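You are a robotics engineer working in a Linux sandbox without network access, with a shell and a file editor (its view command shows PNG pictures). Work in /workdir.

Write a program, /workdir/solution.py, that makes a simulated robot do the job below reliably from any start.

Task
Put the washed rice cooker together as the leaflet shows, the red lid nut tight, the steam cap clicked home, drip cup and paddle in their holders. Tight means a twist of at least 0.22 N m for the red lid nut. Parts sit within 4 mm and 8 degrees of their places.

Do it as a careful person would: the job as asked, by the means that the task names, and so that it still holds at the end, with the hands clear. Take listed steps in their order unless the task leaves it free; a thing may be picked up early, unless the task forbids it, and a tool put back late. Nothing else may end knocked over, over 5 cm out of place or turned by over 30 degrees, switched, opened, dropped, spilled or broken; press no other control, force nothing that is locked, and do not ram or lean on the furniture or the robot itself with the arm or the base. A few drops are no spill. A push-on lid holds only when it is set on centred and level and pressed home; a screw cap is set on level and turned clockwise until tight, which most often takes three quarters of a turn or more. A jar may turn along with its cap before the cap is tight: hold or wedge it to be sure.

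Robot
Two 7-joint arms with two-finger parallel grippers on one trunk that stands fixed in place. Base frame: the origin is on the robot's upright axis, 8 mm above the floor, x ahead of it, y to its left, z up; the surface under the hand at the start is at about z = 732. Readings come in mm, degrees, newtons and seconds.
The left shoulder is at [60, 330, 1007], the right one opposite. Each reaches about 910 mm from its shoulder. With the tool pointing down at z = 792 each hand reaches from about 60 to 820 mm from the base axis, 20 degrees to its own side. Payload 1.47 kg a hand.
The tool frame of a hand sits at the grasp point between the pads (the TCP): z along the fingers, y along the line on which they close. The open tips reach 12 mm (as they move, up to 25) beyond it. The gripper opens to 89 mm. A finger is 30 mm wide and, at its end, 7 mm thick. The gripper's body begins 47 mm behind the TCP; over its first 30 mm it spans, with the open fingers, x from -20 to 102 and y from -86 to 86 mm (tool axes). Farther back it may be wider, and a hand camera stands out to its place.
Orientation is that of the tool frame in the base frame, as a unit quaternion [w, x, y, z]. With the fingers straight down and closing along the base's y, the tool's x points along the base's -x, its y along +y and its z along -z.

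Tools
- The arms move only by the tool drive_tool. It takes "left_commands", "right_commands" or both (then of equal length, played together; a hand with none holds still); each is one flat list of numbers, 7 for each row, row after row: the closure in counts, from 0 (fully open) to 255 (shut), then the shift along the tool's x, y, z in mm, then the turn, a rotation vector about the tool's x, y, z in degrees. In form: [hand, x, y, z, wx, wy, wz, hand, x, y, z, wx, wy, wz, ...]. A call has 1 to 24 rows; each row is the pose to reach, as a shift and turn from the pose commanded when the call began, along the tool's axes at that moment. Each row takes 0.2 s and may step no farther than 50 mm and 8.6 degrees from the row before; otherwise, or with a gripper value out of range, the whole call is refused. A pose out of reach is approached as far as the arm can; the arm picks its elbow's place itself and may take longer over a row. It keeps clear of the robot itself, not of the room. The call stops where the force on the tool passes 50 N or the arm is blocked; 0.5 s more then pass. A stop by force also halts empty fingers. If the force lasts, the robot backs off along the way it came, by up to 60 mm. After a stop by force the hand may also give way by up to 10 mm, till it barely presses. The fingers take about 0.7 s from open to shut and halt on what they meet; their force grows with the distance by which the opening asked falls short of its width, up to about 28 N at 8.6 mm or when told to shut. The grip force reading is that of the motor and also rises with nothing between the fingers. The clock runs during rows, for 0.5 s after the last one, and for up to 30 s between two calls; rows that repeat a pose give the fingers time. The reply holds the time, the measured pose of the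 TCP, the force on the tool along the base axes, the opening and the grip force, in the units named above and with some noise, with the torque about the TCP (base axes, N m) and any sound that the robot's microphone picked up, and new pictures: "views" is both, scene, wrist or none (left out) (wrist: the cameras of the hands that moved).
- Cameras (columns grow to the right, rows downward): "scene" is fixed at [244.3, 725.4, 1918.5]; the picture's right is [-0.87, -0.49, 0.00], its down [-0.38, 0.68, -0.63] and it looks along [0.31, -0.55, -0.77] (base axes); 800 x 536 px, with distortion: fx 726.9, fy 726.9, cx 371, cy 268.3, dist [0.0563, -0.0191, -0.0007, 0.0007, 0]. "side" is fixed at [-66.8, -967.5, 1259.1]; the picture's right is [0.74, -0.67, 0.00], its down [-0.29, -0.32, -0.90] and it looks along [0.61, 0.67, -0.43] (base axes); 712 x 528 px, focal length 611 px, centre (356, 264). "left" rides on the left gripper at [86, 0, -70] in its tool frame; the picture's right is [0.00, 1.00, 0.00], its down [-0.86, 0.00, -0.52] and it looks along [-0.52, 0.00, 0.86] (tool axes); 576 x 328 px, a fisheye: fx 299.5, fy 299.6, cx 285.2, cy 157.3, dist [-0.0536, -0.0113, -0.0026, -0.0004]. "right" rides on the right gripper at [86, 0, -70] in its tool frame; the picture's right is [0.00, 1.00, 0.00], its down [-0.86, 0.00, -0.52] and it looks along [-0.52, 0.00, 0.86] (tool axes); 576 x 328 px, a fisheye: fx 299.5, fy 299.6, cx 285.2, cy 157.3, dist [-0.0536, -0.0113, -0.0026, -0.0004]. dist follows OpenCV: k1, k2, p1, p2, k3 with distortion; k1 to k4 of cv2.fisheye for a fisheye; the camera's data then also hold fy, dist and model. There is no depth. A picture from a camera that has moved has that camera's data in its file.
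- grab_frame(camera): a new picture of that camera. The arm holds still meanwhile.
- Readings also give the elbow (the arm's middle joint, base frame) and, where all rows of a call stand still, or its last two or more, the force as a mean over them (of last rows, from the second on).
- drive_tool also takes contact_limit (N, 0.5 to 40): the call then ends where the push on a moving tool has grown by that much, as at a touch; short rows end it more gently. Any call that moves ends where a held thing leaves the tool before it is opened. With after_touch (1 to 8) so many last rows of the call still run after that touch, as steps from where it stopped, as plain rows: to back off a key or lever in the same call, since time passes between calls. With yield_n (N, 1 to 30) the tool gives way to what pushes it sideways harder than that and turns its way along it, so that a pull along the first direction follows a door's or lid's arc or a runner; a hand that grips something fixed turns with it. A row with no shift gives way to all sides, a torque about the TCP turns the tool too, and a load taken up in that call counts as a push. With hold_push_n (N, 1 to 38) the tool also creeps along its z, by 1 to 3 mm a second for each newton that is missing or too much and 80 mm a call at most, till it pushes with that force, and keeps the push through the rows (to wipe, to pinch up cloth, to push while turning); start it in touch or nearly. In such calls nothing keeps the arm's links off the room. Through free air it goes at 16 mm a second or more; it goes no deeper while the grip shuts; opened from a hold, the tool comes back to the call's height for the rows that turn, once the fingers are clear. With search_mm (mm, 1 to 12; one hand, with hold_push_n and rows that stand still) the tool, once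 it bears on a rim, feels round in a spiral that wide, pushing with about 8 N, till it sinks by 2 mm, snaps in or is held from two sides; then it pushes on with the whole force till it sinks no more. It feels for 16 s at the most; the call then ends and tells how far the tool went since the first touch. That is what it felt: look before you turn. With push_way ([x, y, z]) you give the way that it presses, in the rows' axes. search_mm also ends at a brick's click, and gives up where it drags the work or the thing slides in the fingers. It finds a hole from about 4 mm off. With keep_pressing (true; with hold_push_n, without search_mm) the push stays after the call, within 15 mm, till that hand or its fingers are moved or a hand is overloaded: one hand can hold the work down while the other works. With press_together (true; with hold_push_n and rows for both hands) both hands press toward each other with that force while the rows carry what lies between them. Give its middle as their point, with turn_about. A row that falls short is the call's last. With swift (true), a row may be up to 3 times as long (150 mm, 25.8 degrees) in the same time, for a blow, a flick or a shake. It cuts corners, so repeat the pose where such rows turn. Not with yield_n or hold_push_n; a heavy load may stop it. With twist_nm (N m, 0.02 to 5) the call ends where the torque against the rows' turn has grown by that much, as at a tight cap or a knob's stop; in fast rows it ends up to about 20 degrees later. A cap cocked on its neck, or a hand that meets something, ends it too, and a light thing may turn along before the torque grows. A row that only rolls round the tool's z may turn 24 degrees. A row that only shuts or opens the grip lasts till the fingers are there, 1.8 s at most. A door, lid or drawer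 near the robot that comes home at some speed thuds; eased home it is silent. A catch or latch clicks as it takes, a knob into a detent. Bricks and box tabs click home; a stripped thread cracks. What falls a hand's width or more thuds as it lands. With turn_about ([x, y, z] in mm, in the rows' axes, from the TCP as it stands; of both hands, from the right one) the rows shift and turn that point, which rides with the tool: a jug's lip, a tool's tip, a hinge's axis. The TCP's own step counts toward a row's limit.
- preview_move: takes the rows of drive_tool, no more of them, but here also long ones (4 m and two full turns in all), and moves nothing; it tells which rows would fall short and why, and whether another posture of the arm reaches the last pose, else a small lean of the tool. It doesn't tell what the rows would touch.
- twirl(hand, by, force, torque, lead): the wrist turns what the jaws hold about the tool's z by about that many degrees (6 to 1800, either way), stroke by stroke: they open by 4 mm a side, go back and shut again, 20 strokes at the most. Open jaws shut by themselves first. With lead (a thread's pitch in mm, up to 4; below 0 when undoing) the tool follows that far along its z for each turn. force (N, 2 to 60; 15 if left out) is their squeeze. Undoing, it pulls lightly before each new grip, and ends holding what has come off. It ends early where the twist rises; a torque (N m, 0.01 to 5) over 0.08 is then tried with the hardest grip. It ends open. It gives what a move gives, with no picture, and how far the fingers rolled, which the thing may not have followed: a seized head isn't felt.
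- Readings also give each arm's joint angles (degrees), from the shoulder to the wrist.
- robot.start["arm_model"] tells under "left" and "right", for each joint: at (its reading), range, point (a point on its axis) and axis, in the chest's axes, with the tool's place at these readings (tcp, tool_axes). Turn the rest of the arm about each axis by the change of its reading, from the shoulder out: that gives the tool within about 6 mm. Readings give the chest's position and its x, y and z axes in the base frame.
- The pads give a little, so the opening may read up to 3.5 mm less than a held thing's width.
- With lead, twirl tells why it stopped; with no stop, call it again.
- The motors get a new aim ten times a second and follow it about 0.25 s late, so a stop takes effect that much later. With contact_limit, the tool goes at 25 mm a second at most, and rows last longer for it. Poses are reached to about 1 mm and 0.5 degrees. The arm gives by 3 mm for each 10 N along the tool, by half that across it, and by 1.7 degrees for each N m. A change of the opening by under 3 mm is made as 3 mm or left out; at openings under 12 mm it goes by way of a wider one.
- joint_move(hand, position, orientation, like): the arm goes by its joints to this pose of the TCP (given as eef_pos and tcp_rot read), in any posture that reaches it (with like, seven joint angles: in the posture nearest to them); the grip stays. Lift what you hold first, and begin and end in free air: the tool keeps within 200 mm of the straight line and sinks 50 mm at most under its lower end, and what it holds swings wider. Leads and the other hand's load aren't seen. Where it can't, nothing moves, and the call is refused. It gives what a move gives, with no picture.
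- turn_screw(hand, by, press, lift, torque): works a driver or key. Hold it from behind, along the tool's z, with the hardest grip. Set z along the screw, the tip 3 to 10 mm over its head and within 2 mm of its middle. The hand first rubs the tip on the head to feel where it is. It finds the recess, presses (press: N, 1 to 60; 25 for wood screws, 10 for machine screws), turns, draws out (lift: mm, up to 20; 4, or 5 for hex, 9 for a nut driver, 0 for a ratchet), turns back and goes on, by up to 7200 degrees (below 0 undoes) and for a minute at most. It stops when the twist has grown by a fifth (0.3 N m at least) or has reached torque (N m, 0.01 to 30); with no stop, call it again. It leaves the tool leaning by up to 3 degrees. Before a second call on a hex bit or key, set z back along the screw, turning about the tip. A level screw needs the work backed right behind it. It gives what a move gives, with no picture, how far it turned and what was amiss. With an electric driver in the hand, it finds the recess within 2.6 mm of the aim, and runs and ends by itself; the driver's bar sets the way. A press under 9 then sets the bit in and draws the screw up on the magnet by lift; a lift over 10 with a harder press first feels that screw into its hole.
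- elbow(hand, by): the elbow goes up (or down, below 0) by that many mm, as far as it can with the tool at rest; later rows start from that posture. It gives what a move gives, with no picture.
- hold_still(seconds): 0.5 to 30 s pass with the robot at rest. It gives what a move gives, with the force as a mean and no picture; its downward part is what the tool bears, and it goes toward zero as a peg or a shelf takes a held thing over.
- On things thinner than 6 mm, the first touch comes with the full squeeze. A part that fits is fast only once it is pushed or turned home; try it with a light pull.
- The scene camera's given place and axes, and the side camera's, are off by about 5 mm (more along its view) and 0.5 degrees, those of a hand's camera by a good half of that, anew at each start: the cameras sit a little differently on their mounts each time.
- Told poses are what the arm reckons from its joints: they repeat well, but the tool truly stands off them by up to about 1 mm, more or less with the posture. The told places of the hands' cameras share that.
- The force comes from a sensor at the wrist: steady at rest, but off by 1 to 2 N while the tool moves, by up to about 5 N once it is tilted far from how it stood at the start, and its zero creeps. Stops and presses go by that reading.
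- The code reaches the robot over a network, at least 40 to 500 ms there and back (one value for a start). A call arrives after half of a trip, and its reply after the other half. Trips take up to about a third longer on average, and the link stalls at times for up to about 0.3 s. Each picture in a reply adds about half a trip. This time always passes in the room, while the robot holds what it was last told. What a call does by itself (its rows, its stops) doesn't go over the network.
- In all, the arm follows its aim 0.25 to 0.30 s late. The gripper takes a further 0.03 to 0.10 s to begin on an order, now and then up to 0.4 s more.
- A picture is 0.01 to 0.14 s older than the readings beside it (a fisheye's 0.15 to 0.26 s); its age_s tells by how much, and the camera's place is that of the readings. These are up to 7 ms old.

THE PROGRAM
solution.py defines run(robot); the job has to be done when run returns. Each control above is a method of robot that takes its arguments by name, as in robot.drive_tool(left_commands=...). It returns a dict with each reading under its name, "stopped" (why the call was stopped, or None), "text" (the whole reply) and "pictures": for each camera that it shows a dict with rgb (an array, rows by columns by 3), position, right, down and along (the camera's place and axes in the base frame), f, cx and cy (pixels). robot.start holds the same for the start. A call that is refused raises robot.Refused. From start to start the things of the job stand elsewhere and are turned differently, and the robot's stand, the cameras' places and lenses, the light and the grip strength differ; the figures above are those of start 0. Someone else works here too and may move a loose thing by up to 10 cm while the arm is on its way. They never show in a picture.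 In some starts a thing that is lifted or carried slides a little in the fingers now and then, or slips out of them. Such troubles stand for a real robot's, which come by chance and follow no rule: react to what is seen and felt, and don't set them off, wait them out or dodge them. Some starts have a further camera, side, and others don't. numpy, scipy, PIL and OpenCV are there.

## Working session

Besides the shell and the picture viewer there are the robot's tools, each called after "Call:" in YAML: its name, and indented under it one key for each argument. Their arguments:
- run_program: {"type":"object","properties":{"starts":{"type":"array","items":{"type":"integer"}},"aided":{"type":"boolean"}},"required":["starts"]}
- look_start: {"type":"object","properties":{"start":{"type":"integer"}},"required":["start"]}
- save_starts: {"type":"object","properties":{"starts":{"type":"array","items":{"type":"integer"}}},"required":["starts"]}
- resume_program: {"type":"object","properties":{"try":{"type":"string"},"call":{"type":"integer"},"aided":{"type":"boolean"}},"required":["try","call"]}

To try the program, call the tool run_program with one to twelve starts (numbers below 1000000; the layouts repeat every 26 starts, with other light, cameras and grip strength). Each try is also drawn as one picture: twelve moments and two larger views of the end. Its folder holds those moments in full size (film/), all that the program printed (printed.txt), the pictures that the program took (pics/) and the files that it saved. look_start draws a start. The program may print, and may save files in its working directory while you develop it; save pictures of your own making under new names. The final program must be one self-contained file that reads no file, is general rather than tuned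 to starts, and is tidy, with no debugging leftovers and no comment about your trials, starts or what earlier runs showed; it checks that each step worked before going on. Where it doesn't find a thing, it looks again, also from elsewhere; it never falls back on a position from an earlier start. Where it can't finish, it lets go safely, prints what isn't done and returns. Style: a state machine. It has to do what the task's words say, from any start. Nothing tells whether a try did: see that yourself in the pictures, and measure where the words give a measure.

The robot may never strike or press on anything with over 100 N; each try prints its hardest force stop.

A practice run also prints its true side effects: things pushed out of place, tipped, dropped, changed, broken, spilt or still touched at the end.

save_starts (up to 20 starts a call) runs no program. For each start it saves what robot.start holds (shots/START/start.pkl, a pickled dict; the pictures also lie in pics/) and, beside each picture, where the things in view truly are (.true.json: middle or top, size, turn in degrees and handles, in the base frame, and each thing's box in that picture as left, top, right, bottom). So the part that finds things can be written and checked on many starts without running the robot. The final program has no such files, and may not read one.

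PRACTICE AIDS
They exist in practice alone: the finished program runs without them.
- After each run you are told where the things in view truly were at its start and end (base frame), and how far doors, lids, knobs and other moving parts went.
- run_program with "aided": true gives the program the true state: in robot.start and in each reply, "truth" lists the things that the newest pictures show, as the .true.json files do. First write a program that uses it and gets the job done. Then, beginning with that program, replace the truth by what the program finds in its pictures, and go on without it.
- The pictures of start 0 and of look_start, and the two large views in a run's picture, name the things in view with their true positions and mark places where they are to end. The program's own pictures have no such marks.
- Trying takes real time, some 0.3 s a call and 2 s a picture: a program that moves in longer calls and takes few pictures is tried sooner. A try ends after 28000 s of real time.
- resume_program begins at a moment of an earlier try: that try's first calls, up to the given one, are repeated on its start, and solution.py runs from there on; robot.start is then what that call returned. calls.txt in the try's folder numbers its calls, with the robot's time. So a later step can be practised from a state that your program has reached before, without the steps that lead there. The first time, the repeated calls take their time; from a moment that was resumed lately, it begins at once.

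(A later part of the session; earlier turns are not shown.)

```bash
cd /workdir; cat src/a_geom.py src/b_kit.py
```

```text
"""Puts the washed rice cooker together, part by part, in the order of its leaflet.

Lengths are in mm, angles in degrees, forces in N. A pose is a 4 x 4 matrix in the base frame.
"""
import itertools
import math
from dataclasses import dataclass, field

import cv2
import numpy as np
from scipy.spatial.transform import Rotation


# ---------------------------------------------------------------- geometry

def vec(*values):
    return np.array(values, float)


UP = vec(0, 0, 1)


def norm(v):
    return np.linalg.norm(v, axis=-1)


def unit(v):
    return v / (norm(v)[..., None] + 1e-12)


def rotation(turn):
    return Rotation.from_rotvec(turn, degrees=True).as_matrix()


def turn_of(matrix):
    return Rotation.from_matrix(matrix[..., :3, :3]).as_rotvec(degrees=True)


def frame(place=(0, 0, 0), turn=(0, 0, 0)):
    pose = np.eye(4)
    pose[:3, :3], pose[:3, 3] = rotation(turn), place
    return pose


def spin(angle):
    return frame(turn=(0, 0, angle))


def shifted(pose, shift):
    moved = pose.copy()
    moved[..., :3, 3] += shift
    return moved


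def apply(pose, points):
    return np.asarray(points, float) @ pose[:3, :3].T + pose[:3, 3]


def bearing(v):
    return np.degrees(np.arctan2(v[..., 1], v[..., 0]))


def wrap(angle):
    return (angle + 180) % 360 - 180


def tilt_of(pose):
    return math.degrees(math.acos(np.clip(pose[2, 2], -1, 1)))


def tool(heading, lean):
    """Fingers down and tipped by lean towards heading, which is the camera's side."""
    return spin(heading) @ frame(turn=(0, -lean, 0)) @ frame(turn=(180, 0, 0))


inv = np.linalg.inv


class Trouble(Exception):
    """A step did not work out."""


# ---------------------------------------------------------------- shapes
# edges(eye) gives rows of a point and its tangent on the lines that a camera at eye can see.

@dataclass
class Ring:
    radius: float
    z: float
    at: tuple = (0, 0)

    def edges(self, eye=None):
        a = np.linspace(0, 2 * math.pi, 12 + int(self.radius / 2), endpoint=False)
        out, along = np.c_[np.cos(a), np.sin(a), 0 * a], np.c_[-np.sin(a), np.cos(a), 0 * a]
        return np.c_[vec(*self.at, self.z) + self.radius * out, along]


@dataclass
class Line:
    corners: list

    def edges(self, eye=None):
        corners, rows = np.array(self.corners, float), []
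        for a, b in zip(corners, corners[1:]):
            length = norm(b - a)
            trim = min(3 / length, .25)
            rows += [[*(a + t * (b - a)), *unit(b - a)] for t in np.linspace(trim, 1 - trim, 3 + int(length / 12))]
        return np.array(rows)


@dataclass
class Tube:
    outer: float
    low: float
    high: float
    inner: float = -1e3
    at: tuple = (0, 0)

    def distance(self, p):
        r = np.hypot(p[..., 0] - self.at[0], p[..., 1] - self.at[1])
        return outside(np.maximum(r - self.outer, self.inner - r),
                       np.maximum(p[..., 2] - self.high, self.low - p[..., 2]))

    def outline(self):
        return [row[:3] for z in (self.low, self.high) for row in Ring(self.outer, z, self.at).edges()[::2]]

    def edges(self, eye):
        towards = eye[:2] - self.at
        if norm(towards) < self.outer + .12 * abs(eye[2] - self.high):
            return np.zeros((0, 6))
        side = math.degrees(math.acos(self.outer / norm(towards)))
        return np.vstack([Line(apply(frame((*self.at, 0), (0, 0, bearing(towards) + angle)),
                                     [(self.outer, 0, self.low), (self.outer, 0, self.high)])).edges()
                          for angle in (side, -side)])


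@dataclass
class Box:
    x: tuple
    y: tuple
    z: tuple
    bevel: float = 0
    draft: float = 0

    def distance(self, p):
        return outside(*(np.maximum(p[..., i] - high, low - p[..., i])
                         for i, (low, high) in enumerate((self.x, self.y, self.z))))

    def outline(self):
        return list(itertools.product(*(np.linspace(low, high, 2 + int((high - low) / 45))
                                        for low, high in (self.x, self.y, self.z))))

    def edges(self, eye):
        spans = np.array([self.x, self.y, self.z], float)
        middle, half, axes = spans.mean(1), np.ptp(spans, axis=1) / 2 - self.bevel, np.eye(3)
        rows = [np.zeros((0, 6))]
        for i, a, b in itertools.product(range(3), (-1, 1), (-1, 1)):
            faces = np.array([a * axes[i - 1], b * axes[i - 2]])
            point = middle + faces.sum(0) * half
            if np.prod(faces @ (eye - point)) < 0:
                out = unit(np.cross(axes[i], eye - point))
                point += self.bevel * out * np.sign(out @ faces.sum(0))
                ends = np.array([point - axes[i] * half, point + axes[i] * half])
                ends[:, :2] -= np.sign(ends - middle)[:, :2] * self.draft * (self.z[1] - ends[:, 2:])
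                rows.append(Line(ends).edges())
        return np.vstack(rows)


def outside(*gaps):
    gaps = np.stack(gaps)
    return np.sqrt((np.maximum(gaps, 0) ** 2).sum(0)) + np.minimum(gaps.max(0), 0)


# ---------------------------------------------------------------- the kit
# Each thing is described standing upright, with its foot at z = 0 and x pointing away from the user.

ROUND = tuple(range(0, 360, 15))
TWOFOLD = (0, 180)
ASKEW = 8
WARMER, REDDER = vec(7, -7, 0), vec(1.8, -1.8, 0)
LIGHTER, DARKER, PALER = vec(1.5, 1.5, 1.5), vec(-1, -1, -1), vec(7, -6, 1)


@dataclass
class Blob:
    """Round a thing's middle, there is more of this colour at radius inner than at outer."""
    inner: float
    outer: float
    colour: np.ndarray


@dataclass
class Hold:
    """A family of grips on a part in rest: the pads close on width round point, and stay above point's height.

    They open by play more. With touch, the tips first feel for what is under them and back off by that much.
    """
    point: tuple
    width: float
    headings: tuple
    leans: tuple
    play: float = 14
    cost: float = 0
    seats: bool = True
    touch: float = None
    rest: np.ndarray = field(default_factory=frame)


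@dataclass
class Part:
    """Solids take up room; marks are edges to see, the outline first; middle is a height on the axis.

    The part slides by entry into its seat on host. In the fingers it may come to hang lower by sag.
    """
    label: str
    solids: list
    marks: list
    middle: float
    blobs: list
    turns: tuple = (0,)
    holds: list = ()
    host: str = None
    seat: np.ndarray = None
    entry: float = 0
    sag: float = 30
    on_block: np.ndarray = None
    points_at: tuple = None
    rests: list = field(default_factory=lambda: [frame()])
    underside: list = ()

    def __post_init__(self):
        self.hull = np.array([point for solid in self.solids for point in solid.outline()])

    def centre(self, pose):
        return apply(pose, self.middle * UP)

    def level(self, pose):
        """A frame with the base's axes at the middle of the part, in the frame of the part at pose."""
        return inv(pose) @ frame(self.centre(pose))


def rectangle(x, y, z):
    return Line([(x, y, z), (-x, y, z), (-x, -y, z), (x, -y, z), (x, y, z)])


def pair(box):
    return [box, Box(box.x, (-box.y[1], -box.y[0]), box.z, box.bevel)]


def tipped(tilt, middle, height, roll=0):
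    """A rest in which a part is tilted towards x, with its middle at height over the origin."""
    return frame((0, 0, height), (0, tilt, 0)) @ frame((0, 0, -middle), (0, 0, roll))


def shifting(point, width, rest):
    """Grips with which to turn a lying part, and wide ones with which to fetch it askew out of a tight spot."""
    return [Hold(point, width, TWOFOLD, (0,), cost=3, seats=False, rest=rest),
            Hold(point, width, range(0, 360, 30), (30, 50), play=30, cost=ASKEW, seats=False, rest=rest)]


def righting(width, side, over):
    """Grips for a round part that lies on its side or stands on its head."""
    return [*shifting((0, 0, 4), width, side),
            Hold((width / 2 - 19, 0, 3), width, (0,), (55, 62, 68), cost=2, seats=False, rest=over)]


POSTS = pair(Box((93.6, 106.2), (8.7, 18), (124, 149), 1.5))
HOLDERS = [Box((-29, 29), (113.2, 143), (48, 72.5), .5), Box((-33, 33), (-137.7, -123.1), (28, 70), .5)]
EARS = pair(Box((-20, 20), (93.5, 106), (92, 112), 2.5))
HANDLE = Box((-57.8, -44.1), (-25.9, 25.9), (24, 40), 2.5)
NUT_SIDE, NUT_OVER = tipped(90, 12, 19.5), tipped(180, 12, 11.5)
CAP_SIDE, CAP_OVER = tipped(90, 19, 19), tipped(180, 19, 7)
PIN_SIDE = tipped(83, 24.5, 7.5)
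WEIGHT_SIDE, WEIGHT_OVER = tipped(90, 13, 13), tipped(180, 13, 12.5)
PADDLE_FLAT = tipped(90, 32, 5)
CUP_SIDE, CUP_END, CUP_OVER = tipped(90, 24, 10.5, 90), tipped(90, 24, 24.5), tipped(180, 24, 24, 90)

KIT = {
    'body': Part(
        'cooker body',
        [Tube(106.5, 0, 120, 81), Tube(101, 0, 123, 85), Tube(90, 0, 33), Box((-125, -90), (-56, 56), (0, 100)),
         *POSTS, *HOLDERS],
        [Ring(101.4, 125), Ring(80.8, 122), *POSTS, *HOLDERS],
        124, [Blob(92, 150, WARMER)]),
    'block': Part(
        'draining block',
        [Box((-65, 65), (-50, 50), (0, 22)), Box((27, 43), (-35, 35), (0, 42))],
        [rectangle(65, 50, 22)],
        22, [], TWOFOLD),
    'pot': Part(
        'inner pot',
        [Tube(79, 0, 94, 75.5), Tube(88, 90, 94, 75.5), Tube(79, 0, 3), *EARS],
        [Ring(87.9, 94.3), Ring(75.4, 94.3), *EARS],
        94, [Blob(72, 105, DARKER)], TWOFOLD,
        [Hold((0, 100, 94.3), 12, TWOFOLD, range(0, 91, 10), touch=0)],
        'body', frame((0, 0, 35)), 92, sag=45),
    'insert': Part(
        'steaming insert',
        [Tube(68.5, 0, 16), Tube(5, 16, 44), Tube(8, 44, 61.5)],
        [Ring(68.7, 16.5), Tube(7.9, 44, 61.4), Ring(7.9, 61.4)],
        16, [Blob(58, 82, WARMER), Blob(28, 82, WARMER)], ROUND,
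        [Hold((0, 0, 38), 16, (0,), (0, 8, 15, 22))],
        'pot', frame((0, 0, 4)), 92),
    'gasket': Part(
        'sealing gasket',
        [Tube(87.3, 8, 14, 70), Tube(74, 0, 14, 70)],
        [Ring(87.3, 14), Ring(69.4, 14)],
        14, [Blob(78, 102, WARMER), Blob(78, 52, WARMER)], ROUND,
        [Hold((0, 78.3, 5), 19, TWOFOLD, (0, 15, 30))],
        'pot', frame((0, 0, 88)), 8),
    'plate': Part(
        'pressure plate',
        [Tube(86.5, 6, 10), Tube(68, 0, 10), Tube(7, 10, 47), Tube(4.7, 10, 53, at=(52, 0)),
         Box((85, 105.5), (-7.6, 7.6), (6, 10))],
        [Ring(86.5, 10), Line([(87, -7.6, 10), (105.3, -7.6, 10), (105.3, 7.6, 10), (87, 7.6, 10)]),
         Tube(4.7, 12, 53, at=(52, 0)), Ring(4.7, 53, (52, 0)), Tube(6.8, 12, 30)],
        10, [Blob(75, 100, WARMER), Blob(35, 100, WARMER)], (0,),
        [Hold((0, 0, 13), 14, ROUND, (0, 15, 30, 45, 55, 65))],
        'gasket', frame((0, 0, 7.6)), 14, points_at=(100, 0, 0)),
    'lid': Part(
        'lid shell',
        [Tube(88, 0, 19), Tube(85, 0, 23), HANDLE],
        [Ring(86.1, 22), Ring(7.7, 24), Ring(5.5, 24, (52, 0)), Ring(5.3, 24, (12, 52)), Ring(9.4, 24, (12, 52)),
         Ring(8.5, 24, (12, -52)), HANDLE],
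        23, [Blob(74, 108, WARMER), Blob(74, 108, LIGHTER), Blob(28, 108, LIGHTER)], (0,),
        [Hold((-51, 0, 26), 14, (90, 270), (0, 15, -15, 30))],
        'plate', frame((0, 0, 9.4)), 44),
    'nut': Part(
        'red lid nut',
        [Tube(19.5, 0, 22)],
        [Ring(18.9, 23.5)],
        12, [Blob(9, 42, REDDER)], ROUND,
        [Hold((0, 0, 5), 41, (0,), (0, 12, 25, 40)),
         Hold((4, 0, 7), 41, (180,), (58, 65), cost=2, rest=NUT_SIDE), *righting(41, NUT_SIDE, NUT_OVER)],
        'lid', frame((0, 0, 24)), 14,
        rests=[frame(), NUT_SIDE, NUT_OVER], underside=[Ring(19.5, 0), Tube(19.6, 0, 22)]),
    'cap': Part(
        'steam cap',
        [Tube(19, 12, 22), Tube(14, 12, 26), Tube(8, 0, 12)],
        [Ring(19.2, 22.8), Ring(9.7, 26.3), Ring(8.2, 26.3), Ring(5.2, 26.3), Ring(3.7, 26.3)],
        19, [Blob(13, 32, DARKER)], ROUND,
        [Hold((0, 0, 15), 38, (0,), (0, 15, 30, 45, 55)),
         Hold((9, 0, 7), 38, (0,), (0,), cost=4, rest=CAP_SIDE),
         Hold((11, 0, 4), 38, (0,), (-15,), cost=3, rest=CAP_SIDE), *righting(38, CAP_SIDE, CAP_OVER)],
        'lid', frame((12, -52, 12)), 12, on_block=frame((-35, -20, 10)),
        rests=[frame(), tipped(47.5, 19, 18.7), CAP_SIDE, CAP_OVER],
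        underside=[Ring(19.2, 12), Ring(8.1, 0), Tube(8.1, 0, 12)]),
    'pin': Part(
        'float pin',
        [Tube(7, 20, 29), Tube(4.5, 0, 20)],
        [Ring(6.9, 29), Tube(4.6, 0, 17), Ring(4.3, 0)],
        24.5, [Blob(3, 18, REDDER)], ROUND,
        [Hold((0, 0, 21), 14, (0,), (0, 15, 30, 45, 55)), Hold((11.5, 0, 2), 14, (0,), (0,), cost=4, rest=PIN_SIDE),
         *shifting((-5, 0, 2), 14, PIN_SIDE)],
        'lid', frame((12, 52, 4)), 20, on_block=frame((-40, 25, 5)),
        rests=[frame(), PIN_SIDE], underside=[Ring(7, 20), Tube(7.1, 20, 29)]),
    'weight': Part(
        'pressure weight',
        [Tube(13, 0, 23), Tube(7, 0, 25.5)],
        [Ring(13, 24), Tube(13, 0, 23), Ring(13, 0)],
        13, [Blob(6, 32, DARKER), Blob(6, 32, WARMER)], ROUND,
        [Hold((0, 0, 6), 26, (0,), (0, 15, 30, 45)),
         Hold((3, 0, 2), 26, (180,), (58, 65), cost=2, rest=WEIGHT_SIDE), *righting(26, WEIGHT_SIDE, WEIGHT_OVER)],
        'lid', frame((52, 0, 28)), 16, rests=[frame(), WEIGHT_SIDE, WEIGHT_OVER], underside=[Ring(5.5, 0)]),
    'paddle': Part(
        'rice paddle',
        [Box((-2.5, 2.5), (-28, 28), (0, 62)), Box((-5, 5), (-10, 10), (62, 165))],
        [Box((-5.2, 5.2), (-10, 10), (80, 165), 3), Line([(0, -22, -.3), (0, 22, -.3)]),
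         *(Line([(0, side * 27.8, 12), (0, side * 27.8, 54.5), (0, side * 10, 81)]) for side in (-1, 1))],
        32, [Blob(17, 48, WARMER), Blob(17, 48, LIGHTER)], TWOFOLD,
        [Hold((0, 0, 130), 20, (0,), (0, 20, -20, 40, -40)),
         Hold((93, 0, 1.5), 20, (180,), (25, 35, 45, 55), touch=1.5, rest=PADDLE_FLAT),
         *shifting((100, 0, 1.5), 20, PADDLE_FLAT), *shifting((0, 0, 1), 56, PADDLE_FLAT)],
        'body', frame((0, -130.5, 30), (0, 0, 90)), 41, sag=60, on_block=frame((35, 0, 5)), rests=[PADDLE_FLAT]),
    'cup': Part(
        'drip cup',
        [Box((-22, 22), (-8, 8), (0, 1.5)), *pair(Box((-25, 25), (9.5, 11), (12, 48)))],
        [rectangle(24.9, 10.8, 48), rectangle(23.7, 9.6, 48), Box((-24.9, 24.9), (-10.8, 10.8), (0, 48), 1, .03)],
        24, [Blob(7, 48, PALER)], TWOFOLD,
        [Hold((0, 5, 37), 50, (90,), (0, 10, 15, 20)), Hold((0, -3, 37), 50, (90,), (0, 15)),
         Hold((0, 0, 37), 50, (90,), (30, 45, 60)), Hold((0, 0, 30), 22, (0,), (0, 15, 30, 45)),
         Hold((-14, 0, 30), 22, (0,), (35, 45, 55, 65), cost=1),
         Hold((-10, 0, 28), 22, (-45, -30, -15, 15, 30, 45), (45, 55, 65), play=50, cost=ASKEW, seats=False),
         Hold((0, 0, 2), 49, (180,), (55, 62), cost=2, seats=False, rest=CUP_SIDE),
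         Hold((2, 0, 18), 21, (180,), (55, 62), cost=2, seats=False, rest=CUP_END),
         *shifting((0, 0, 3), 49, CUP_SIDE), *shifting((0, 0, 22), 21, CUP_END),
         Hold((-7, 0, 14), 49, (0,), (62, 68), cost=2, seats=False, rest=CUP_OVER),
         Hold((0, 0, 18), 21, (90,), (0, 55, 62), cost=2, seats=False, rest=CUP_OVER)],
        'body', frame((0, 127.8, 50)), 23, rests=[frame(), CUP_SIDE, CUP_END, CUP_OVER]),
}
ORDER = [name for name, part in KIT.items() if part.host]
ON_BLOCK = [name for name, part in KIT.items() if part.on_block is not None]
SEARCH_ORDER = ['gasket', 'lid', 'pot', 'body', 'insert', 'plate', 'nut', 'block', 'weight', 'cup']
```

```bash
cd /workdir; cat src/d_arm.py src/c_vision.py
```

```text
# ---------------------------------------------------------------- the arms

OPEN = 88.8
CAMERA_AT = vec(86, 0, -70)
CAMERA_ALONG = vec(-.52, 0, .86)
PAD = vec(0, 0, 15)
STRAIGHT_WRIST = 10


def tip_reach(opening):
    """How far the fingertips stand beyond the TCP: they swing forward as they close."""
    return math.sqrt(55 ** 2 - (opening / 2 - 9) ** 2) - 30.5


OPEN_FINGERS = [Line([(x, side * y, z) for x, y, z in corners]) for side in (-1, 1) for corners in (
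    [(14, 44, 10), (-14, 44, 10), (-14, 44.1, -24)], [(15, 47, 10.75), (15, 55, 10.75)],
    [(15, 52.2, 11), (15, 52.2, -4)])]


def finger_boxes(opening):
    """What the fingers hide from their camera, in the tool frame."""
    tip, pad = tip_reach(opening), opening / 2
    return [Box((-x, x), sorted((side * (pad + inner), side * (pad + outer))), (tip - back, tip - front))
            for side in (-1, 1)
            for x, inner, outer, front, back in
            ((15.5, 0, 10, 0, 40), (17, 3, 16, 22, 60), (19, 8, 25, 42, 75), (19, 8, 50, 60, 80))]


def hand_spheres(opening):
    """The hand as spheres (x, y, z, radius) in the tool frame."""
    tip, pad = tip_reach(opening), opening / 2
    finger = [(x, pad + 4, tip - back, 4) for x in (-12, 0, 12) for back in (3, 14)]
    finger += [(x, pad + 6, tip - 28, 6) for x in (-10, 10)]
    finger += [(x, y, z, r) for x in (-10, 10) for y, z, r in
               ((pad + 10, tip - 45, 8), (pad + 24, tip - 60, 10), (pad / 2 + 45, -68, 16))]
    spheres = finger + [(x, -y, z, r) for x, y, z, r in finger]
    spheres += [(0, y, -68, 22) for y in (-24, 0, 24)]
    spheres += [(0, 0, -112, 42), (48, 0, -92, 24), (86, 0, -68, 23), (88, 0, -95, 25), (-38, 0, -148, 36),
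                (0, 0, -165, 48), (0, 0, -215, 50), (0, 0, -260, 50)]
    return np.array(spheres, float)


class Chain:
    """Kinematics of one arm, for many postures at once."""

    def __init__(self, start, side):
        model = start['arm_model'][side]
        chest = shifted(frame(), start['chest position'])
        chest[:3, :3] = np.transpose(start['chest axes'])
        self.zero = vec(*model['at'])
        self.low, self.high = np.transpose(model['range'])
        self.points = apply(chest, model['point'])
        self.axes = unit(np.array(model['axis']) @ chest[:3, :3].T)
        self.tool = chest @ frame(model['tcp'], turn_of(np.transpose(model['tool_axes'])))
        self.shoulder = self.points[0]
        self.roll_sense = round(self.axes[6] @ self.tool[:3, 2])

    def forward(self, joints):
        """Tool poses, and a point and the direction of each joint's axis."""
        pose = np.tile(np.eye(4), (len(joints), 1, 1))
        points, axes = [], []
        for point, axis, angle in zip(self.points, self.axes, (joints - self.zero).T):
            points.append(pose[:, :3, :3] @ point + pose[:, :3, 3])
            axes.append(pose[:, :3, :3] @ axis)
            step = np.tile(np.eye(4), (len(joints), 1, 1))
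            step[:, :3, :3] = rotation(angle[:, None] * axis)
            step[:, :3, 3] = point - step[:, :3, :3] @ point
            pose = pose @ step
        return pose @ self.tool, np.stack(points, 1), np.stack(axes, 1)

    def between(self, start, end, shares):
        """Poses and joints at these shares of the way by the joints from one (pose, joints) to another."""
        weights = np.c_[1 - shares, shares]
        poses, joints = map(np.array, zip(start, end))
        offsets = (poses - self.forward(joints)[0])[:, :3, 3]
        return shifted(self.forward(weights @ joints)[0], weights @ offsets), weights @ joints

    def solve(self, poses, seed=None, rise=0):
        """Elbow-up joint angles for the poses, and how strained each is (inf: out of reach, or when raised by rise)."""
        poses = np.asarray(poses)
        joints = np.zeros((len(poses), 7)) + (vec(0, 10, 0, 90, 0, 60, 0) if seed is None else seed)
        if seed is None:
            joints[:, 0] = self.axes[0, 2] * bearing(poses[:, :3, 3] - 200 * poses[:, :3, 2] - self.shoulder)
        ease = vec(1, 1, .05, 1, 1, 1, 3)
        for _ in range(45):
            now, points, axes = self.forward(joints)
            miss = np.c_[poses[:, :3, 3] - now[:, :3, 3],
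                         200 * np.radians(turn_of(poses[:, :3, :3] @ now[:, :3, :3].transpose(0, 2, 1)))]
            if norm(miss).max() < .05:
                break
            slopes = np.concatenate([np.cross(axes, now[:, None, :3, 3] - points), 200 * axes], 2)
            eased = slopes * ease[:, None]
            step = eased @ np.linalg.solve(slopes.transpose(0, 2, 1) @ eased + 50 * np.eye(6), miss[..., None])
            step = np.degrees(step[..., 0])
            step *= np.minimum(1, 15 / (np.abs(step[:, :6]).max(1, keepdims=True) + 1e-9))
            joints += step
            joints[:, 6] = wrap(joints[:, 6])
            joints[:, :6] = np.clip(joints[:, :6], self.low[:6], self.high[:6])
        reach = np.maximum(norm(points[:, 5] - self.shoulder), norm(points[:, 5] + rise * UP - self.shoulder))
        room = np.minimum(joints - self.low, self.high - joints).min(1)
        strain = (np.maximum(reach - 590, 0) / 35) ** 2 + (np.maximum(300 - reach, 0) / 50) ** 2 \
            + (joints[:, 4] / 90) ** 2 + (joints[:, 6] / 130) ** 2 + (np.maximum(joints[:, 5] - 110, 0) / 30) ** 2 \
            + np.clip((2 * STRAIGHT_WRIST - joints[:, 5]) / STRAIGHT_WRIST, 0, 2.5)
        return joints, np.where((norm(miss) < .5) & (reach < (643 if rise else 647)) & (room > 6), strain, np.inf)


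class Arm:
    """One arm: its latest readings, the pose that it was last told, and its moves."""

    def __init__(self, robot, side):
        self.robot, self.side = robot, side
        self.chain = Chain(robot.start, side)
        self.closure, self.heard = 0, ''
        self.read(robot.start)
        self.aim = self.pose

    def read(self, reply):
        w, x, y, z = reply[self.side + '_tcp_rot']
        self.pose = frame(reply[self.side + '_eef_pos'], Rotation.from_quat([x, y, z, w]).as_rotvec(degrees=True))
        self.joints = vec(*reply[self.side + '_joint angles'])
        self.force = vec(*reply[self.side + '_contact_force'])
        self.torque = vec(*reply[self.side + '_wrist_torque'])
        self.width = reply[self.side + '_width']
        self.stopped = reply['stopped'] or ('out of reach' if 'out of reach' in reply['text'] else None)
        self.heard += ' '.join(line for line in reply['text'].splitlines() if 'heard' in line)

    def drive(self, poses, **options):
        rows = [[self.closure, *step[:3, 3], *turn_of(step)] for step in inv(self.aim) @ np.array(poses)]
        self.read(self.robot.drive_tool(**{self.side + '_commands': np.ravel(rows).tolist()}, **options))
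        self.aim = self.pose if self.stopped else poses[-1]

    def glide(self, goal, stride=20, twist=6, **options):
        """Goes straight to goal; tells whether it got there without a stop."""
        start = self.aim
        shift, turn = (goal - start)[:3, 3], turn_of(inv(start) @ goal)
        count = max(1, math.ceil(max(norm(shift) / stride, norm(turn) / twist)))
        poses = [shifted(start @ frame(turn=turn * t), shift * t) for t in np.arange(1, count + 1) / count]
        for first in range(0, count, 24):
            self.drive(poses[first:first + 24], **options)
            if self.stopped:
                return False
        return True

    def nudge(self, shift, stride=20, **options):
        return self.glide(shifted(self.aim, shift), stride, **options)

    def settle(self, goal, point):
        """Works off the joints' friction until the readings put point (tool frame) where goal has it."""
        for gain in (.8, .6, .5, .5, .5):
            miss, turn = apply(goal, point) - apply(self.pose, point), turn_of(inv(self.pose) @ goal)
            if norm(miss[:2]) < .45 and abs(miss[2]) < 1 and norm(turn) < .6:
                return
            if norm(miss) > 8:
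                raise Trouble('the %s arm does not get to its place' % self.side)
            aim = self.aim @ frame(point, turn * gain * (norm(turn) > .3)) @ frame(-vec(*point))
            self.glide(shifted(aim, miss * gain))

    def reach(self, goal, point):
        self.glide(goal)
        self.settle(goal, point)

    def sink(self, goal, limit, stride=4, up=UP):
        """Goes straight against up to goal's level; tells whether something that bears limit stopped it."""
        for _ in range(4):
            before = self.pose
            if self.nudge((goal - self.pose)[:3, 3] @ up * up, stride, contact_limit=limit):
                return False
            if (before - self.pose)[:3, 3] @ up < 1:
                break
        return True

    def screw(self, angle, twist, pitch=0, **options):
        """Rolls the hand by angle, following a thread; tells whether it got there without a stop."""
        steps = np.linspace(0, angle, 1 + max(1, math.ceil(abs(angle) / twist)))[1:]
        self.drive([self.aim @ frame((0, 0, pitch * step / 360), (0, 0, step)) for step in steps], **options)
        return not self.stopped

    def swing(self, pose, joints, splits=3):
        """Goes to pose by the joints, in halves where the robot refuses the whole way."""
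        x, y, z, w = Rotation.from_matrix(pose[:3, :3]).as_quat().tolist()
        try:
            self.read(self.robot.joint_move(hand=self.side, position=pose[:3, 3].tolist(),
                                            orientation=[w, x, y, z], like=joints.tolist()))
        except self.robot.Refused:
            if not splits:
                raise
            middle = (self.joints + joints) / 2
            self.swing(self.chain.forward(middle[None])[0][0], middle, splits - 1)
            self.swing(pose, joints, splits - 1)
        self.aim = self.pose if self.stopped else pose
        self.check_way()

    def ferry(self, start, end):
        """Goes from one (pose, joints) to another, starting and ending softly so that a load is not shaken loose."""
        probe, _ = self.chain.between(start, end, np.linspace(0, 1, 11))
        steps = inv(probe[:-1]) @ probe[1:]
        count = 3 + 10 * max(norm(steps[:, :3, 3]).max() / 20, norm(turn_of(steps)).max() / 4.5)
        legs = math.ceil(count / 24)
        eased = np.sin(np.linspace(0, math.pi / 2, 1 + math.ceil(count / legs))[1:]) ** 2
        for leg in range(legs):
            self.drive(self.chain.between(start, end, (leg + eased) / legs)[0])
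            self.check_way()

    def check_way(self):
        if self.stopped:
            raise Trouble('the %s arm was stopped on its way: %s' % (self.side, self.stopped))

    def fingers(self, opening):
        closure = round(float(np.clip(255 * (1 - opening / OPEN), 0, 255)))
        if closure != self.closure:
            self.closure = closure
            self.drive([self.aim])

    def picture(self):
        self.read(self.robot.hold_still(seconds=.5))
        return self.robot.grab_frame(camera=self.side)['pictures'][self.side]


# ---------------------------------------------------------------- seeing

TABLE_ABOUT = 732
SURE = .52
ON_TABLE = (3, 3, .7, 0, 0, 3)
IN_PLACE = (1.5, 1.5, .7, 0, 0, 1)
IN_HAND = (2, .5, 2, 1.5, 3, 1.5)
LEANING = (1.5, 1.5, .7, 0, 3, 1)
SLID = (3, .5, 4, 3, 3, 1.5)
SEARCHED = (9, 9, 1, 0, 0, 9)
PROPPED = (9, 9, 12, 9, 9, 9)
END_FOR_END = [(0, 0, 0, 0, 0, angle) for angle in (0, 90, 180, 270)]


class View:
    """A picture from a hand's fisheye camera, with maps of its edges and colours."""

    def __init__(self, picture, hand, opening, mount):
        told = frame(picture['position'], turn_of(np.transpose([picture[k] for k in ('right', 'down', 'along')])))
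        self.pose, self.hand = told @ mount, hand
        self.focal, self.centre = vec(picture['f'], picture['fy']), vec(picture['cx'], picture['cy'])
        self.bend = np.r_[picture['dist'][::-1], 1]
        rgb = picture['rgb'].astype(np.float32)
        self.light = cv2.GaussianBlur((rgb / 255) ** 2.2, (0, 0), .6)
        self.log = np.log(cv2.GaussianBlur(rgb, (0, 0), .9) + 12)
        gx, gy = (cv2.Sobel(self.log, cv2.CV_32F, *way, scale=1 / 8) for way in ((1, 0), (0, 1)))
        xx, yy, xy = (gx * gx).mean(2), (gy * gy).mean(2), (gx * gy).mean(2)
        self.grain = cv2.GaussianBlur(np.dstack([xx - yy, 2 * xy]) / (xx + yy + .035 ** 2)[..., None], (0, 0), .8)
        rows, columns = np.indices(rgb.shape[:2])
        self.clear = (np.hypot(columns - self.centre[0], rows - self.centre[1]) < .98 * self.focal[0]).astype(np.uint8)
        self.clear[:3] = self.clear[-14:] = self.clear[:, :3] = self.clear[:, -3:] = 0
        for box in finger_boxes(opening) if opening is not None else ():
            self.blot(self.clear, apply(hand, box.outline()))
        warmth = cv2.blur(self.log @ WARMER, (5, 5))
        self.bare = np.clip(1.9 - warmth + np.percentile(warmth[self.clear > 0], 25), .25, 1)

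    def project(self, points):
        local = (points - self.pose[:3, 3]) @ self.pose[:3, :3]
        r = np.hypot(local[..., 0], local[..., 1]) + 1e-9
        angle = np.minimum(np.arctan2(r, local[..., 2]), 1.35)
        return local[..., :2] * (angle * np.polyval(self.bend, angle ** 2) / r)[..., None] * self.focal + self.centre

    def blot(self, mask, points):
        cv2.fillConvexPoly(mask, cv2.convexHull(self.project(points).round().astype(np.int32)), 0)

    def overlooks(self, places):
        """Whether the camera looks down on each place steeply enough."""
        return unit(self.pose[:3, 3] - places)[..., 2] > .68

    def shows(self, place):
        return self.overlooks(place) and self.lookup(self.clear, self.project(place))

    def lookup(self, image, pixels):
        index = np.clip(pixels + .5, 0, vec(*image.shape[1::-1]) - 1).astype(np.int32)
        return image[index[..., 1], index[..., 0]]

    def trace(self, poses, edges):
        """Pixels and normals in the picture of edges placed at each of the poses."""
        turn = poses[:, :3, :3].transpose(0, 2, 1)
        points = edges[:, :3] @ turn + poses[:, None, :3, 3]
        pixels = self.project(points)
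        return pixels, unit(self.project(points + .2 * edges[:, 3:] @ turn) - pixels)[..., ::-1] * (-1, 1)

    def snap(self, pixels, normals, reach):
        """How far along each normal the nearest strong edge lies; nan where there is none."""
        steps = np.arange(-reach - 1, reach + 1.1, .5)
        line = pixels[:, None] + normals[:, None] * steps[:, None]
        along = normals[:, None, ::-1] * (-1, 1)
        profile = sum(cv2.remap(self.light, (line + k * along).astype(np.float32), None, cv2.INTER_CUBIC)
                      for k in (-1.2, 0, 1.2)).clip(0) / 3
        slope = norm(profile[:, 2:] - profile[:, :-2])
        shade = np.log(profile ** (1 / 2.2) + .08)
        contrast = norm(shade[:, 4:] - shade[:, :-4])
        before, here, after = slope[:, :-2], slope[:, 1:-1], slope[:, 2:]
        free = self.lookup(self.clear, line) > 0
        peak = (here >= before) & (here > after) & (contrast > .07) & free[:, 4:] & free[:, :-4]
< truncated lines 295-314 >
...n its frame pivot."""
    changes = np.array(changes, float)
    steps = np.tile(np.eye(4), (len(changes), 1, 1))
    steps[:, :3, :3], steps[:, :3, 3] = rotation(changes[:, 3:]), changes[:, :3]
    return pose @ pivot @ steps @ inv(pivot)


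def grid(*spans):
    """All combinations of values; each span is (limit, step), or 0 for a value that stays 0."""
    return list(itertools.product(*(np.arange(-span[0], span[0] + 1e-6, span[1]) if span else [0] for span in spans)))


def sweep(views, edges, pose, changes, pivot=frame()):
    poses = varied(pose, changes, pivot)
    scores = [agreement(views, edges, some) for some in np.array_split(poses, 1 + len(poses) // 2000)]
    return poses[np.concatenate(scores).argmax()]


def fit(views, edges, guess, spread, prior=None, pivot=frame(), reaches=(4, 3, 2, 2)):
    """Refines a pose on the pictures' edges, with spread (6 sigmas) round prior. Gives it and its share of hits."""
    pose, prior = guess, guess if prior is None else prior
    stiffness = 1 / np.square(np.maximum(spread, 1e-3))
    for reach in reaches:
        probes = varied(pose, np.r_[np.zeros((1, 6)), .01 * np.eye(6)], pivot)
        slopes, offsets = [], []
        for view, lines in zip(views, edges):
            pixels, normals = view.trace(probes, lines)
            clear = view.lookup(view.clear, pixels[0]) > 0
            if clear.any():
                slopes.append(((pixels[1:] - pixels[0]) * normals[0]).sum(2).T[clear] / .01)
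                offsets.append(view.snap(pixels[0, clear], normals[0, clear], reach))
        if not offsets:
            return guess, 0
        slopes, offsets = np.vstack(slopes), np.nan_to_num(np.concatenate(offsets), nan=1e3)
        away, step = inv(prior @ pivot) @ pose @ pivot, np.zeros(6)
        for scale in np.geomspace(reach, reach / 2.2, 6):
            weights = 1 / (1 + ((offsets - slopes @ step) / scale) ** 2) ** 2
            step = np.linalg.solve(slopes.T @ (slopes * weights[:, None]) + np.diag(stiffness),
                                   slopes.T @ (weights * offsets) - stiffness * np.r_[away[:3, 3], turn_of(away)])
        pose = varied(pose, [step], pivot)[0]
    return pose, (abs(offsets - slopes @ step) < 1).sum() / max(len(offsets), .35 * max(map(len, edges)), 10)


def best_fit(fits):
    return max(fits, key=lambda found: found[1])


def camera_mount(pictures):
    """How the camera really sits against its told place, from (picture, hand pose) pairs with open fingers."""
    views = [View(picture, hand, None, frame()) for picture, hand in pictures]
    for view in views:
        view.pose = inv(view.hand) @ view.pose
    edges = [np.vstack([line.edges() for line in OPEN_FINGERS])] * len(views)
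    guesses = varied(frame(), grid((9, .75), (9, .75), (6, 2), 0, 0, 0))
    seen, share = best_fit(fit(views, edges, guess, (5, 5, 5, .3, .3, .3), frame(), frame(CAMERA_AT))
                           for guess in guesses[np.argsort(-agreement(views, edges, guesses))[:4]])
    return inv(views[0].pose) @ inv(seen) @ views[0].pose, share


class World:
    """Where the table and the things are believed to be."""

    def __init__(self):
        self.table = TABLE_ABOUT
        self.poses = {}

    def gap(self, points, skip=(), extra=None):
        """Distance of each point from the nearest thing."""
        gap = np.full(points.shape[:-1], 150.0)
        for name, pose in {**self.poses, **(extra or {})}.items():
            near = norm(points - pose[:3, 3]) < 260
            if name not in skip and near.any():
                local = apply(inv(pose), points[near])
                gap[near] = np.min([gap[near]] + [solid.distance(local) for solid in KIT[name].solids], 0)
        return gap

    def edges(self, name, pose, views):
        """For each view, those of the thing's marks that nothing hides."""
        return [self.visible(name, pose, view.pose[:3, 3]) for view in views]

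    def visible(self, name, pose, eye):
        marks = [*KIT[name].marks, *KIT[name].underside * (tilt_of(pose) > 30)]
        lines = np.vstack([mark.edges(apply(inv(pose), eye)) for mark in marks])
        points = apply(pose, lines[:, :3])
        rays = points[:, None] + unit(eye - points)[:, None] * np.linspace(2.5, 5, 50).cumsum()[:, None]
        return lines[self.gap(rays, extra={name: pose}).min(1) > -.3]

    def track(self, name, views, prior, spread, pivot=frame()):
        """Fits a thing that is expected near prior; a fit farther off wins only where it is clearly better."""
        edges = self.edges(name, prior, views)
        near, share = fit(views, edges, prior, spread, prior, pivot)
        loosest = np.argsort(spread[:3])[1:]
        guess = sweep(views, edges, prior, grid(*(i in loosest and (3 * spread[i], .7) for i in range(6))), pivot)
        far, better = fit(views, self.edges(name, guess, views), guess, spread, prior, pivot)
        return (far, better) if better > share + .08 else (near, share)

    def hunt(self, name, views, guesses, spread, pivot, reach):
        """The best fit of a thing that may be up to reach pixels off any of the guesses."""
        reaches = np.geomspace(reach, 2, 5).round()
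        rough = [(*fit(views, self.edges(name, guess, views), guess, spread, guess, pivot, reaches), guess)
                 for guess in guesses]
        return best_fit(fit(views, self.edges(name, pose, views), pose, spread, guess, pivot)
                        for pose, _, guess in sorted(rough, key=lambda found: -found[1])[:6])

    def follow(self, name, riders, views):
        """Finds a thing in the views again if it was shoved aside, and moves its riders along with it."""
        old = self.poses[name]
        views = [view for view in views if view.shows(KIT[name].centre(old))]
        if len(views) > 1 and self.track(name, views, old, ON_TABLE)[1] < .45:
            edges = [lines[::1 + len(lines) // 50] for lines in self.edges(name, old, views[:1])]
            guess = sweep(views[:1], edges, old, grid((105, 3), (105, 3), 0, 0, 0, (44, 4)))
            pose, share = self.hunt(name, views, varied(guess, grid(0, 0, 0, 0, 0, (40, 8))), SEARCHED, frame(), 8)
            if share > .6:
                self.move([name, *riders], pose @ inv(old))

    def move(self, names, change):
        self.poses.update({name: change @ self.poses[name] for name in names})

    def places(self, around=(680, -70), reach=(350, 750), height=0):
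        return vec(*around[:2], self.table + height) + grid((reach[0], 7), (reach[1], 7), 0)

    def uncovered(self, view, name):
        """The mask of the view's pixels that show neither the fingers nor any known thing but this one."""
        mask = view.clear.copy()
        for other, pose in self.poses.items():
            if other != name and view.overlooks(pose[:3, 3]):
                for solid in KIT[other].solids:
                    view.blot(mask, apply(pose, solid.outline()))
        return mask

    def likeness(self, name, views, centres, on_table):
        """For each centre, how well the colours round it suit the thing."""
        total, seen = np.zeros(len(centres)), np.zeros(len(centres))
        spokes, blobs = Ring(1, 0).edges()[:, :3], KIT[name].blobs
        for view in views:
            near, mask = view.overlooks(centres), self.uncovered(view, name) if on_table else view.clear
            for blob in blobs:
                inner, outer = (view.project(centres[near, None] + r * spokes) for r in (blob.inner, blob.outer))
                clear, image = view.lookup(mask, inner) * view.lookup(mask, outer), view.log @ blob.colour
                excess = np.clip(view.lookup(image, inner) - view.lookup(image, outer), -.5 * on_table, 1)
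                total[near] += (clear * excess * (view.lookup(view.bare, outer) if on_table else 1)).sum(1)
                seen[near] += clear.sum(1)
        return total / np.maximum(seen, 10 * len(blobs))

    def candidates(self, name, views, centres, on_table):
        """The few centres, clear of the other things, at which the colours suit the thing best."""
        blob = KIT[name].blobs[0]
        scores, found = self.likeness(name, views, centres, on_table), []
        ring = .8 * blob.inner * Ring(1, 0).edges()[:, :3]
        for _ in range(40):
            centre, score = centres[scores.argmax()], scores.max()
            if score < .27 or len(found) == 5:
                break
            scores[norm(centres - centre) < 25] = 0
            low = vec(*centre[:2], min(centre[2], self.table + 20)) if on_table else centre
            if self.gap(low + ring, (name,)).min() > 0:
                found.append((centre, score))
        return found

    def find(self, name, views, places, rest=frame(), leeway=1, on_table=True):
        """The pose in which the thing has this rest at one of the places, and how sure that is."""
        part, fits = KIT[name], [(None, 0)]
        level, spread = part.level(rest), (9, 9, leeway, 0, 0, 9)
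        circular = isinstance(part.marks[0], Ring) and tilt_of(rest) % 180 < 1
        from_above = World().visible(name, rest, 1e4 * UP)
        outline = part.marks[0].edges() if circular else from_above
        span = (min(.6 * (part.blobs[0].outer - part.blobs[0].inner), 27.5), 2.5)
        changes = grid(span, span, leeway > 4 and (leeway, 4), 0, 0, not circular and (180, 6))
        for centre, score in self.candidates(name, views, places + part.centre(rest), on_table):
            if math.sqrt(score) < best_fit(fits)[1]:
                break
            near = [view for view in views if view.overlooks(centre)]
            pose = sweep(near, [outline] * len(near), frame(centre) @ inv(level), changes, level)
            pose, _ = fit(near, [outline] * len(near), pose, spread, pivot=level)
            guesses = [self.aligned(name, near, pose)] if circular else varied(pose, END_FOR_END, level)
            pose, share = self.hunt(name, near, guesses, spread, level, 4)
            fits.append((pose, share * math.sqrt(score)))
        return best_fit(fits)

    def aligned(self, name, views, pose):
        """A thing with a round outline at pose, turned about its axis so that its other marks fit as well."""
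        part = KIT[name]
        if part.turns == ROUND or not isinstance(part.marks[0], Ring):
            return pose
        marks = np.vstack([mark.edges(1e4 * UP) for mark in part.marks[1:]])
        return sweep(views, [marks] * len(views), pose, grid(0, 0, 0, 0, 0, (180, 1)))

    def find_fallen(self, name, views, around, reach):
        """The pose of a part that lies near around in any way, and how sure that is."""
        part, fits = KIT[name], [(None, 0)]
        places = self.places(around, (reach, reach))
        fits += [self.find(name, views, places, rest) for rest in part.rests]
        for shelf in {'block', 'lid'} - {name}:
            level = places * (1, 1, 0) + KIT[shelf].centre(self.poses[shelf])[2] * UP
            level = level[self.gap(level, (name,)) < 2]
            if len(level):
                fits += [self.find(name, views, level, rest, 2, False) for rest in part.rests]
        if best_fit(fits)[1] < .7:
            pose, merit = self.find_propped(name, views, around, reach)
            fits.append((pose, merit - .1))
        return best_fit(fits)

    def find_propped(self, name, views, around, reach):
        """The pose of a part that lies tilted on or against other things, and how sure that is."""
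        part, fits = KIT[name], [(None, 0)]
        blob, middle = part.blobs[0], frame(part.middle * UP)
        step = 7 + blob.inner / 20
        centres = vec(*around[:2], self.table + 110) + grid((reach, step), (reach, step), (102, step))
        centres = centres[self.gap(centres, (name,)) < norm(part.hull - part.middle * UP).max()]
        flat = len(part.rests) == 1
        rests = [frame(turn=(0, tilt, 0)) @ part.rests[0] for tilt in (-35, -10, 22)] if flat else part.rests
        attitudes = [spin(turn) @ frame(turn=turn_of(rest)) @ inv(middle) for rest in rests for turn in range(0, 360, 24)]
        span = (1.6 * step, .4 * step)
        for centre, score in self.candidates(name, views, centres, False)[:3] if len(centres) else ():
            near, guesses = [view for view in views if view.overlooks(centre)], []
            for pose in frame(centre) @ attitudes:
                round_disc = flat and isinstance(part.marks[0], Ring)
                edges = [part.marks[0].edges()] * len(near) if round_disc else self.edges(name, pose, near)
                pose = sweep(near, edges, pose, grid(span, span, span, 0, 0, 0))
                guesses.append(fit(near, edges, pose, PROPPED, pivot=middle, reaches=(8, 5, 3, 2)))
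            guesses.sort(key=lambda found: -found[1])
            pose, share = self.hunt(name, near, [self.aligned(name, near, pose) for pose, _ in guesses[:8]],
                                    PROPPED, middle, 4)
            fits.append((pose, share * min(1, math.sqrt(2 * score))))
        return best_fit(fits)

    def find_block(self, views):
        """The block hardly stands out from the table, so it is found from the red pin in it."""
        home = KIT['pin'].on_block
        pin, _ = self.find('pin', views, self.places(height=home[2, 3]))
        if pin is None:
            return None, 0
        near = [view for view in views if view.overlooks(pin[:3, 3])]
        outline = [KIT['block'].marks[0].edges()] * len(near)
        pose = sweep(near, outline, pin @ inv(home), grid((2, 2), (2, 2), 0, 0, 0, (180, 2)), home)
        return fit(near, outline, pose, (9, 9, 1, 0, 0, 9))

    def set_block(self, pose, names):
        self.poses['block'] = pose
        self.poses.update({name: pose @ KIT[name].on_block for name in names})

    def take_stock(self, views):
        """Looks for the things that are not known yet; the first of them also gives the table's height."""
        for name in SEARCH_ORDER:
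            if name not in self.poses:
                pose, merit = self.find_block(views) if name == 'block' else \
                    self.find(name, views, self.places(), leeway=3 if self.poses else 24)
                if merit > SURE:
                    self.poses[name] = pose
                    self.table = np.median([self.poses[known][2, 3] for known in SEARCH_ORDER if known in self.poses])
                    if name == 'block':
                        self.set_block(pose, ON_BLOCK)
        for name in self.poses.keys() & SEARCH_ORDER:
            self.poses[name][2, 3] = self.table

    def seat_of(self, name):
        """Where the part belongs. Parts with play in their host are drawn towards the body's axis."""
        part, body = KIT[name], self.poses['body']
        seat = self.poses[part.host] @ part.seat
        if part.host in ('pot', 'gasket'):
            seat[:2, 3] = (seat[:2, 3] + body[:2, 3]) / 2
        if part.points_at:
            return frame(seat[:3, 3], (0, 0, bearing(apply(body, part.points_at) - seat[:3, 3])))
        return seat
```

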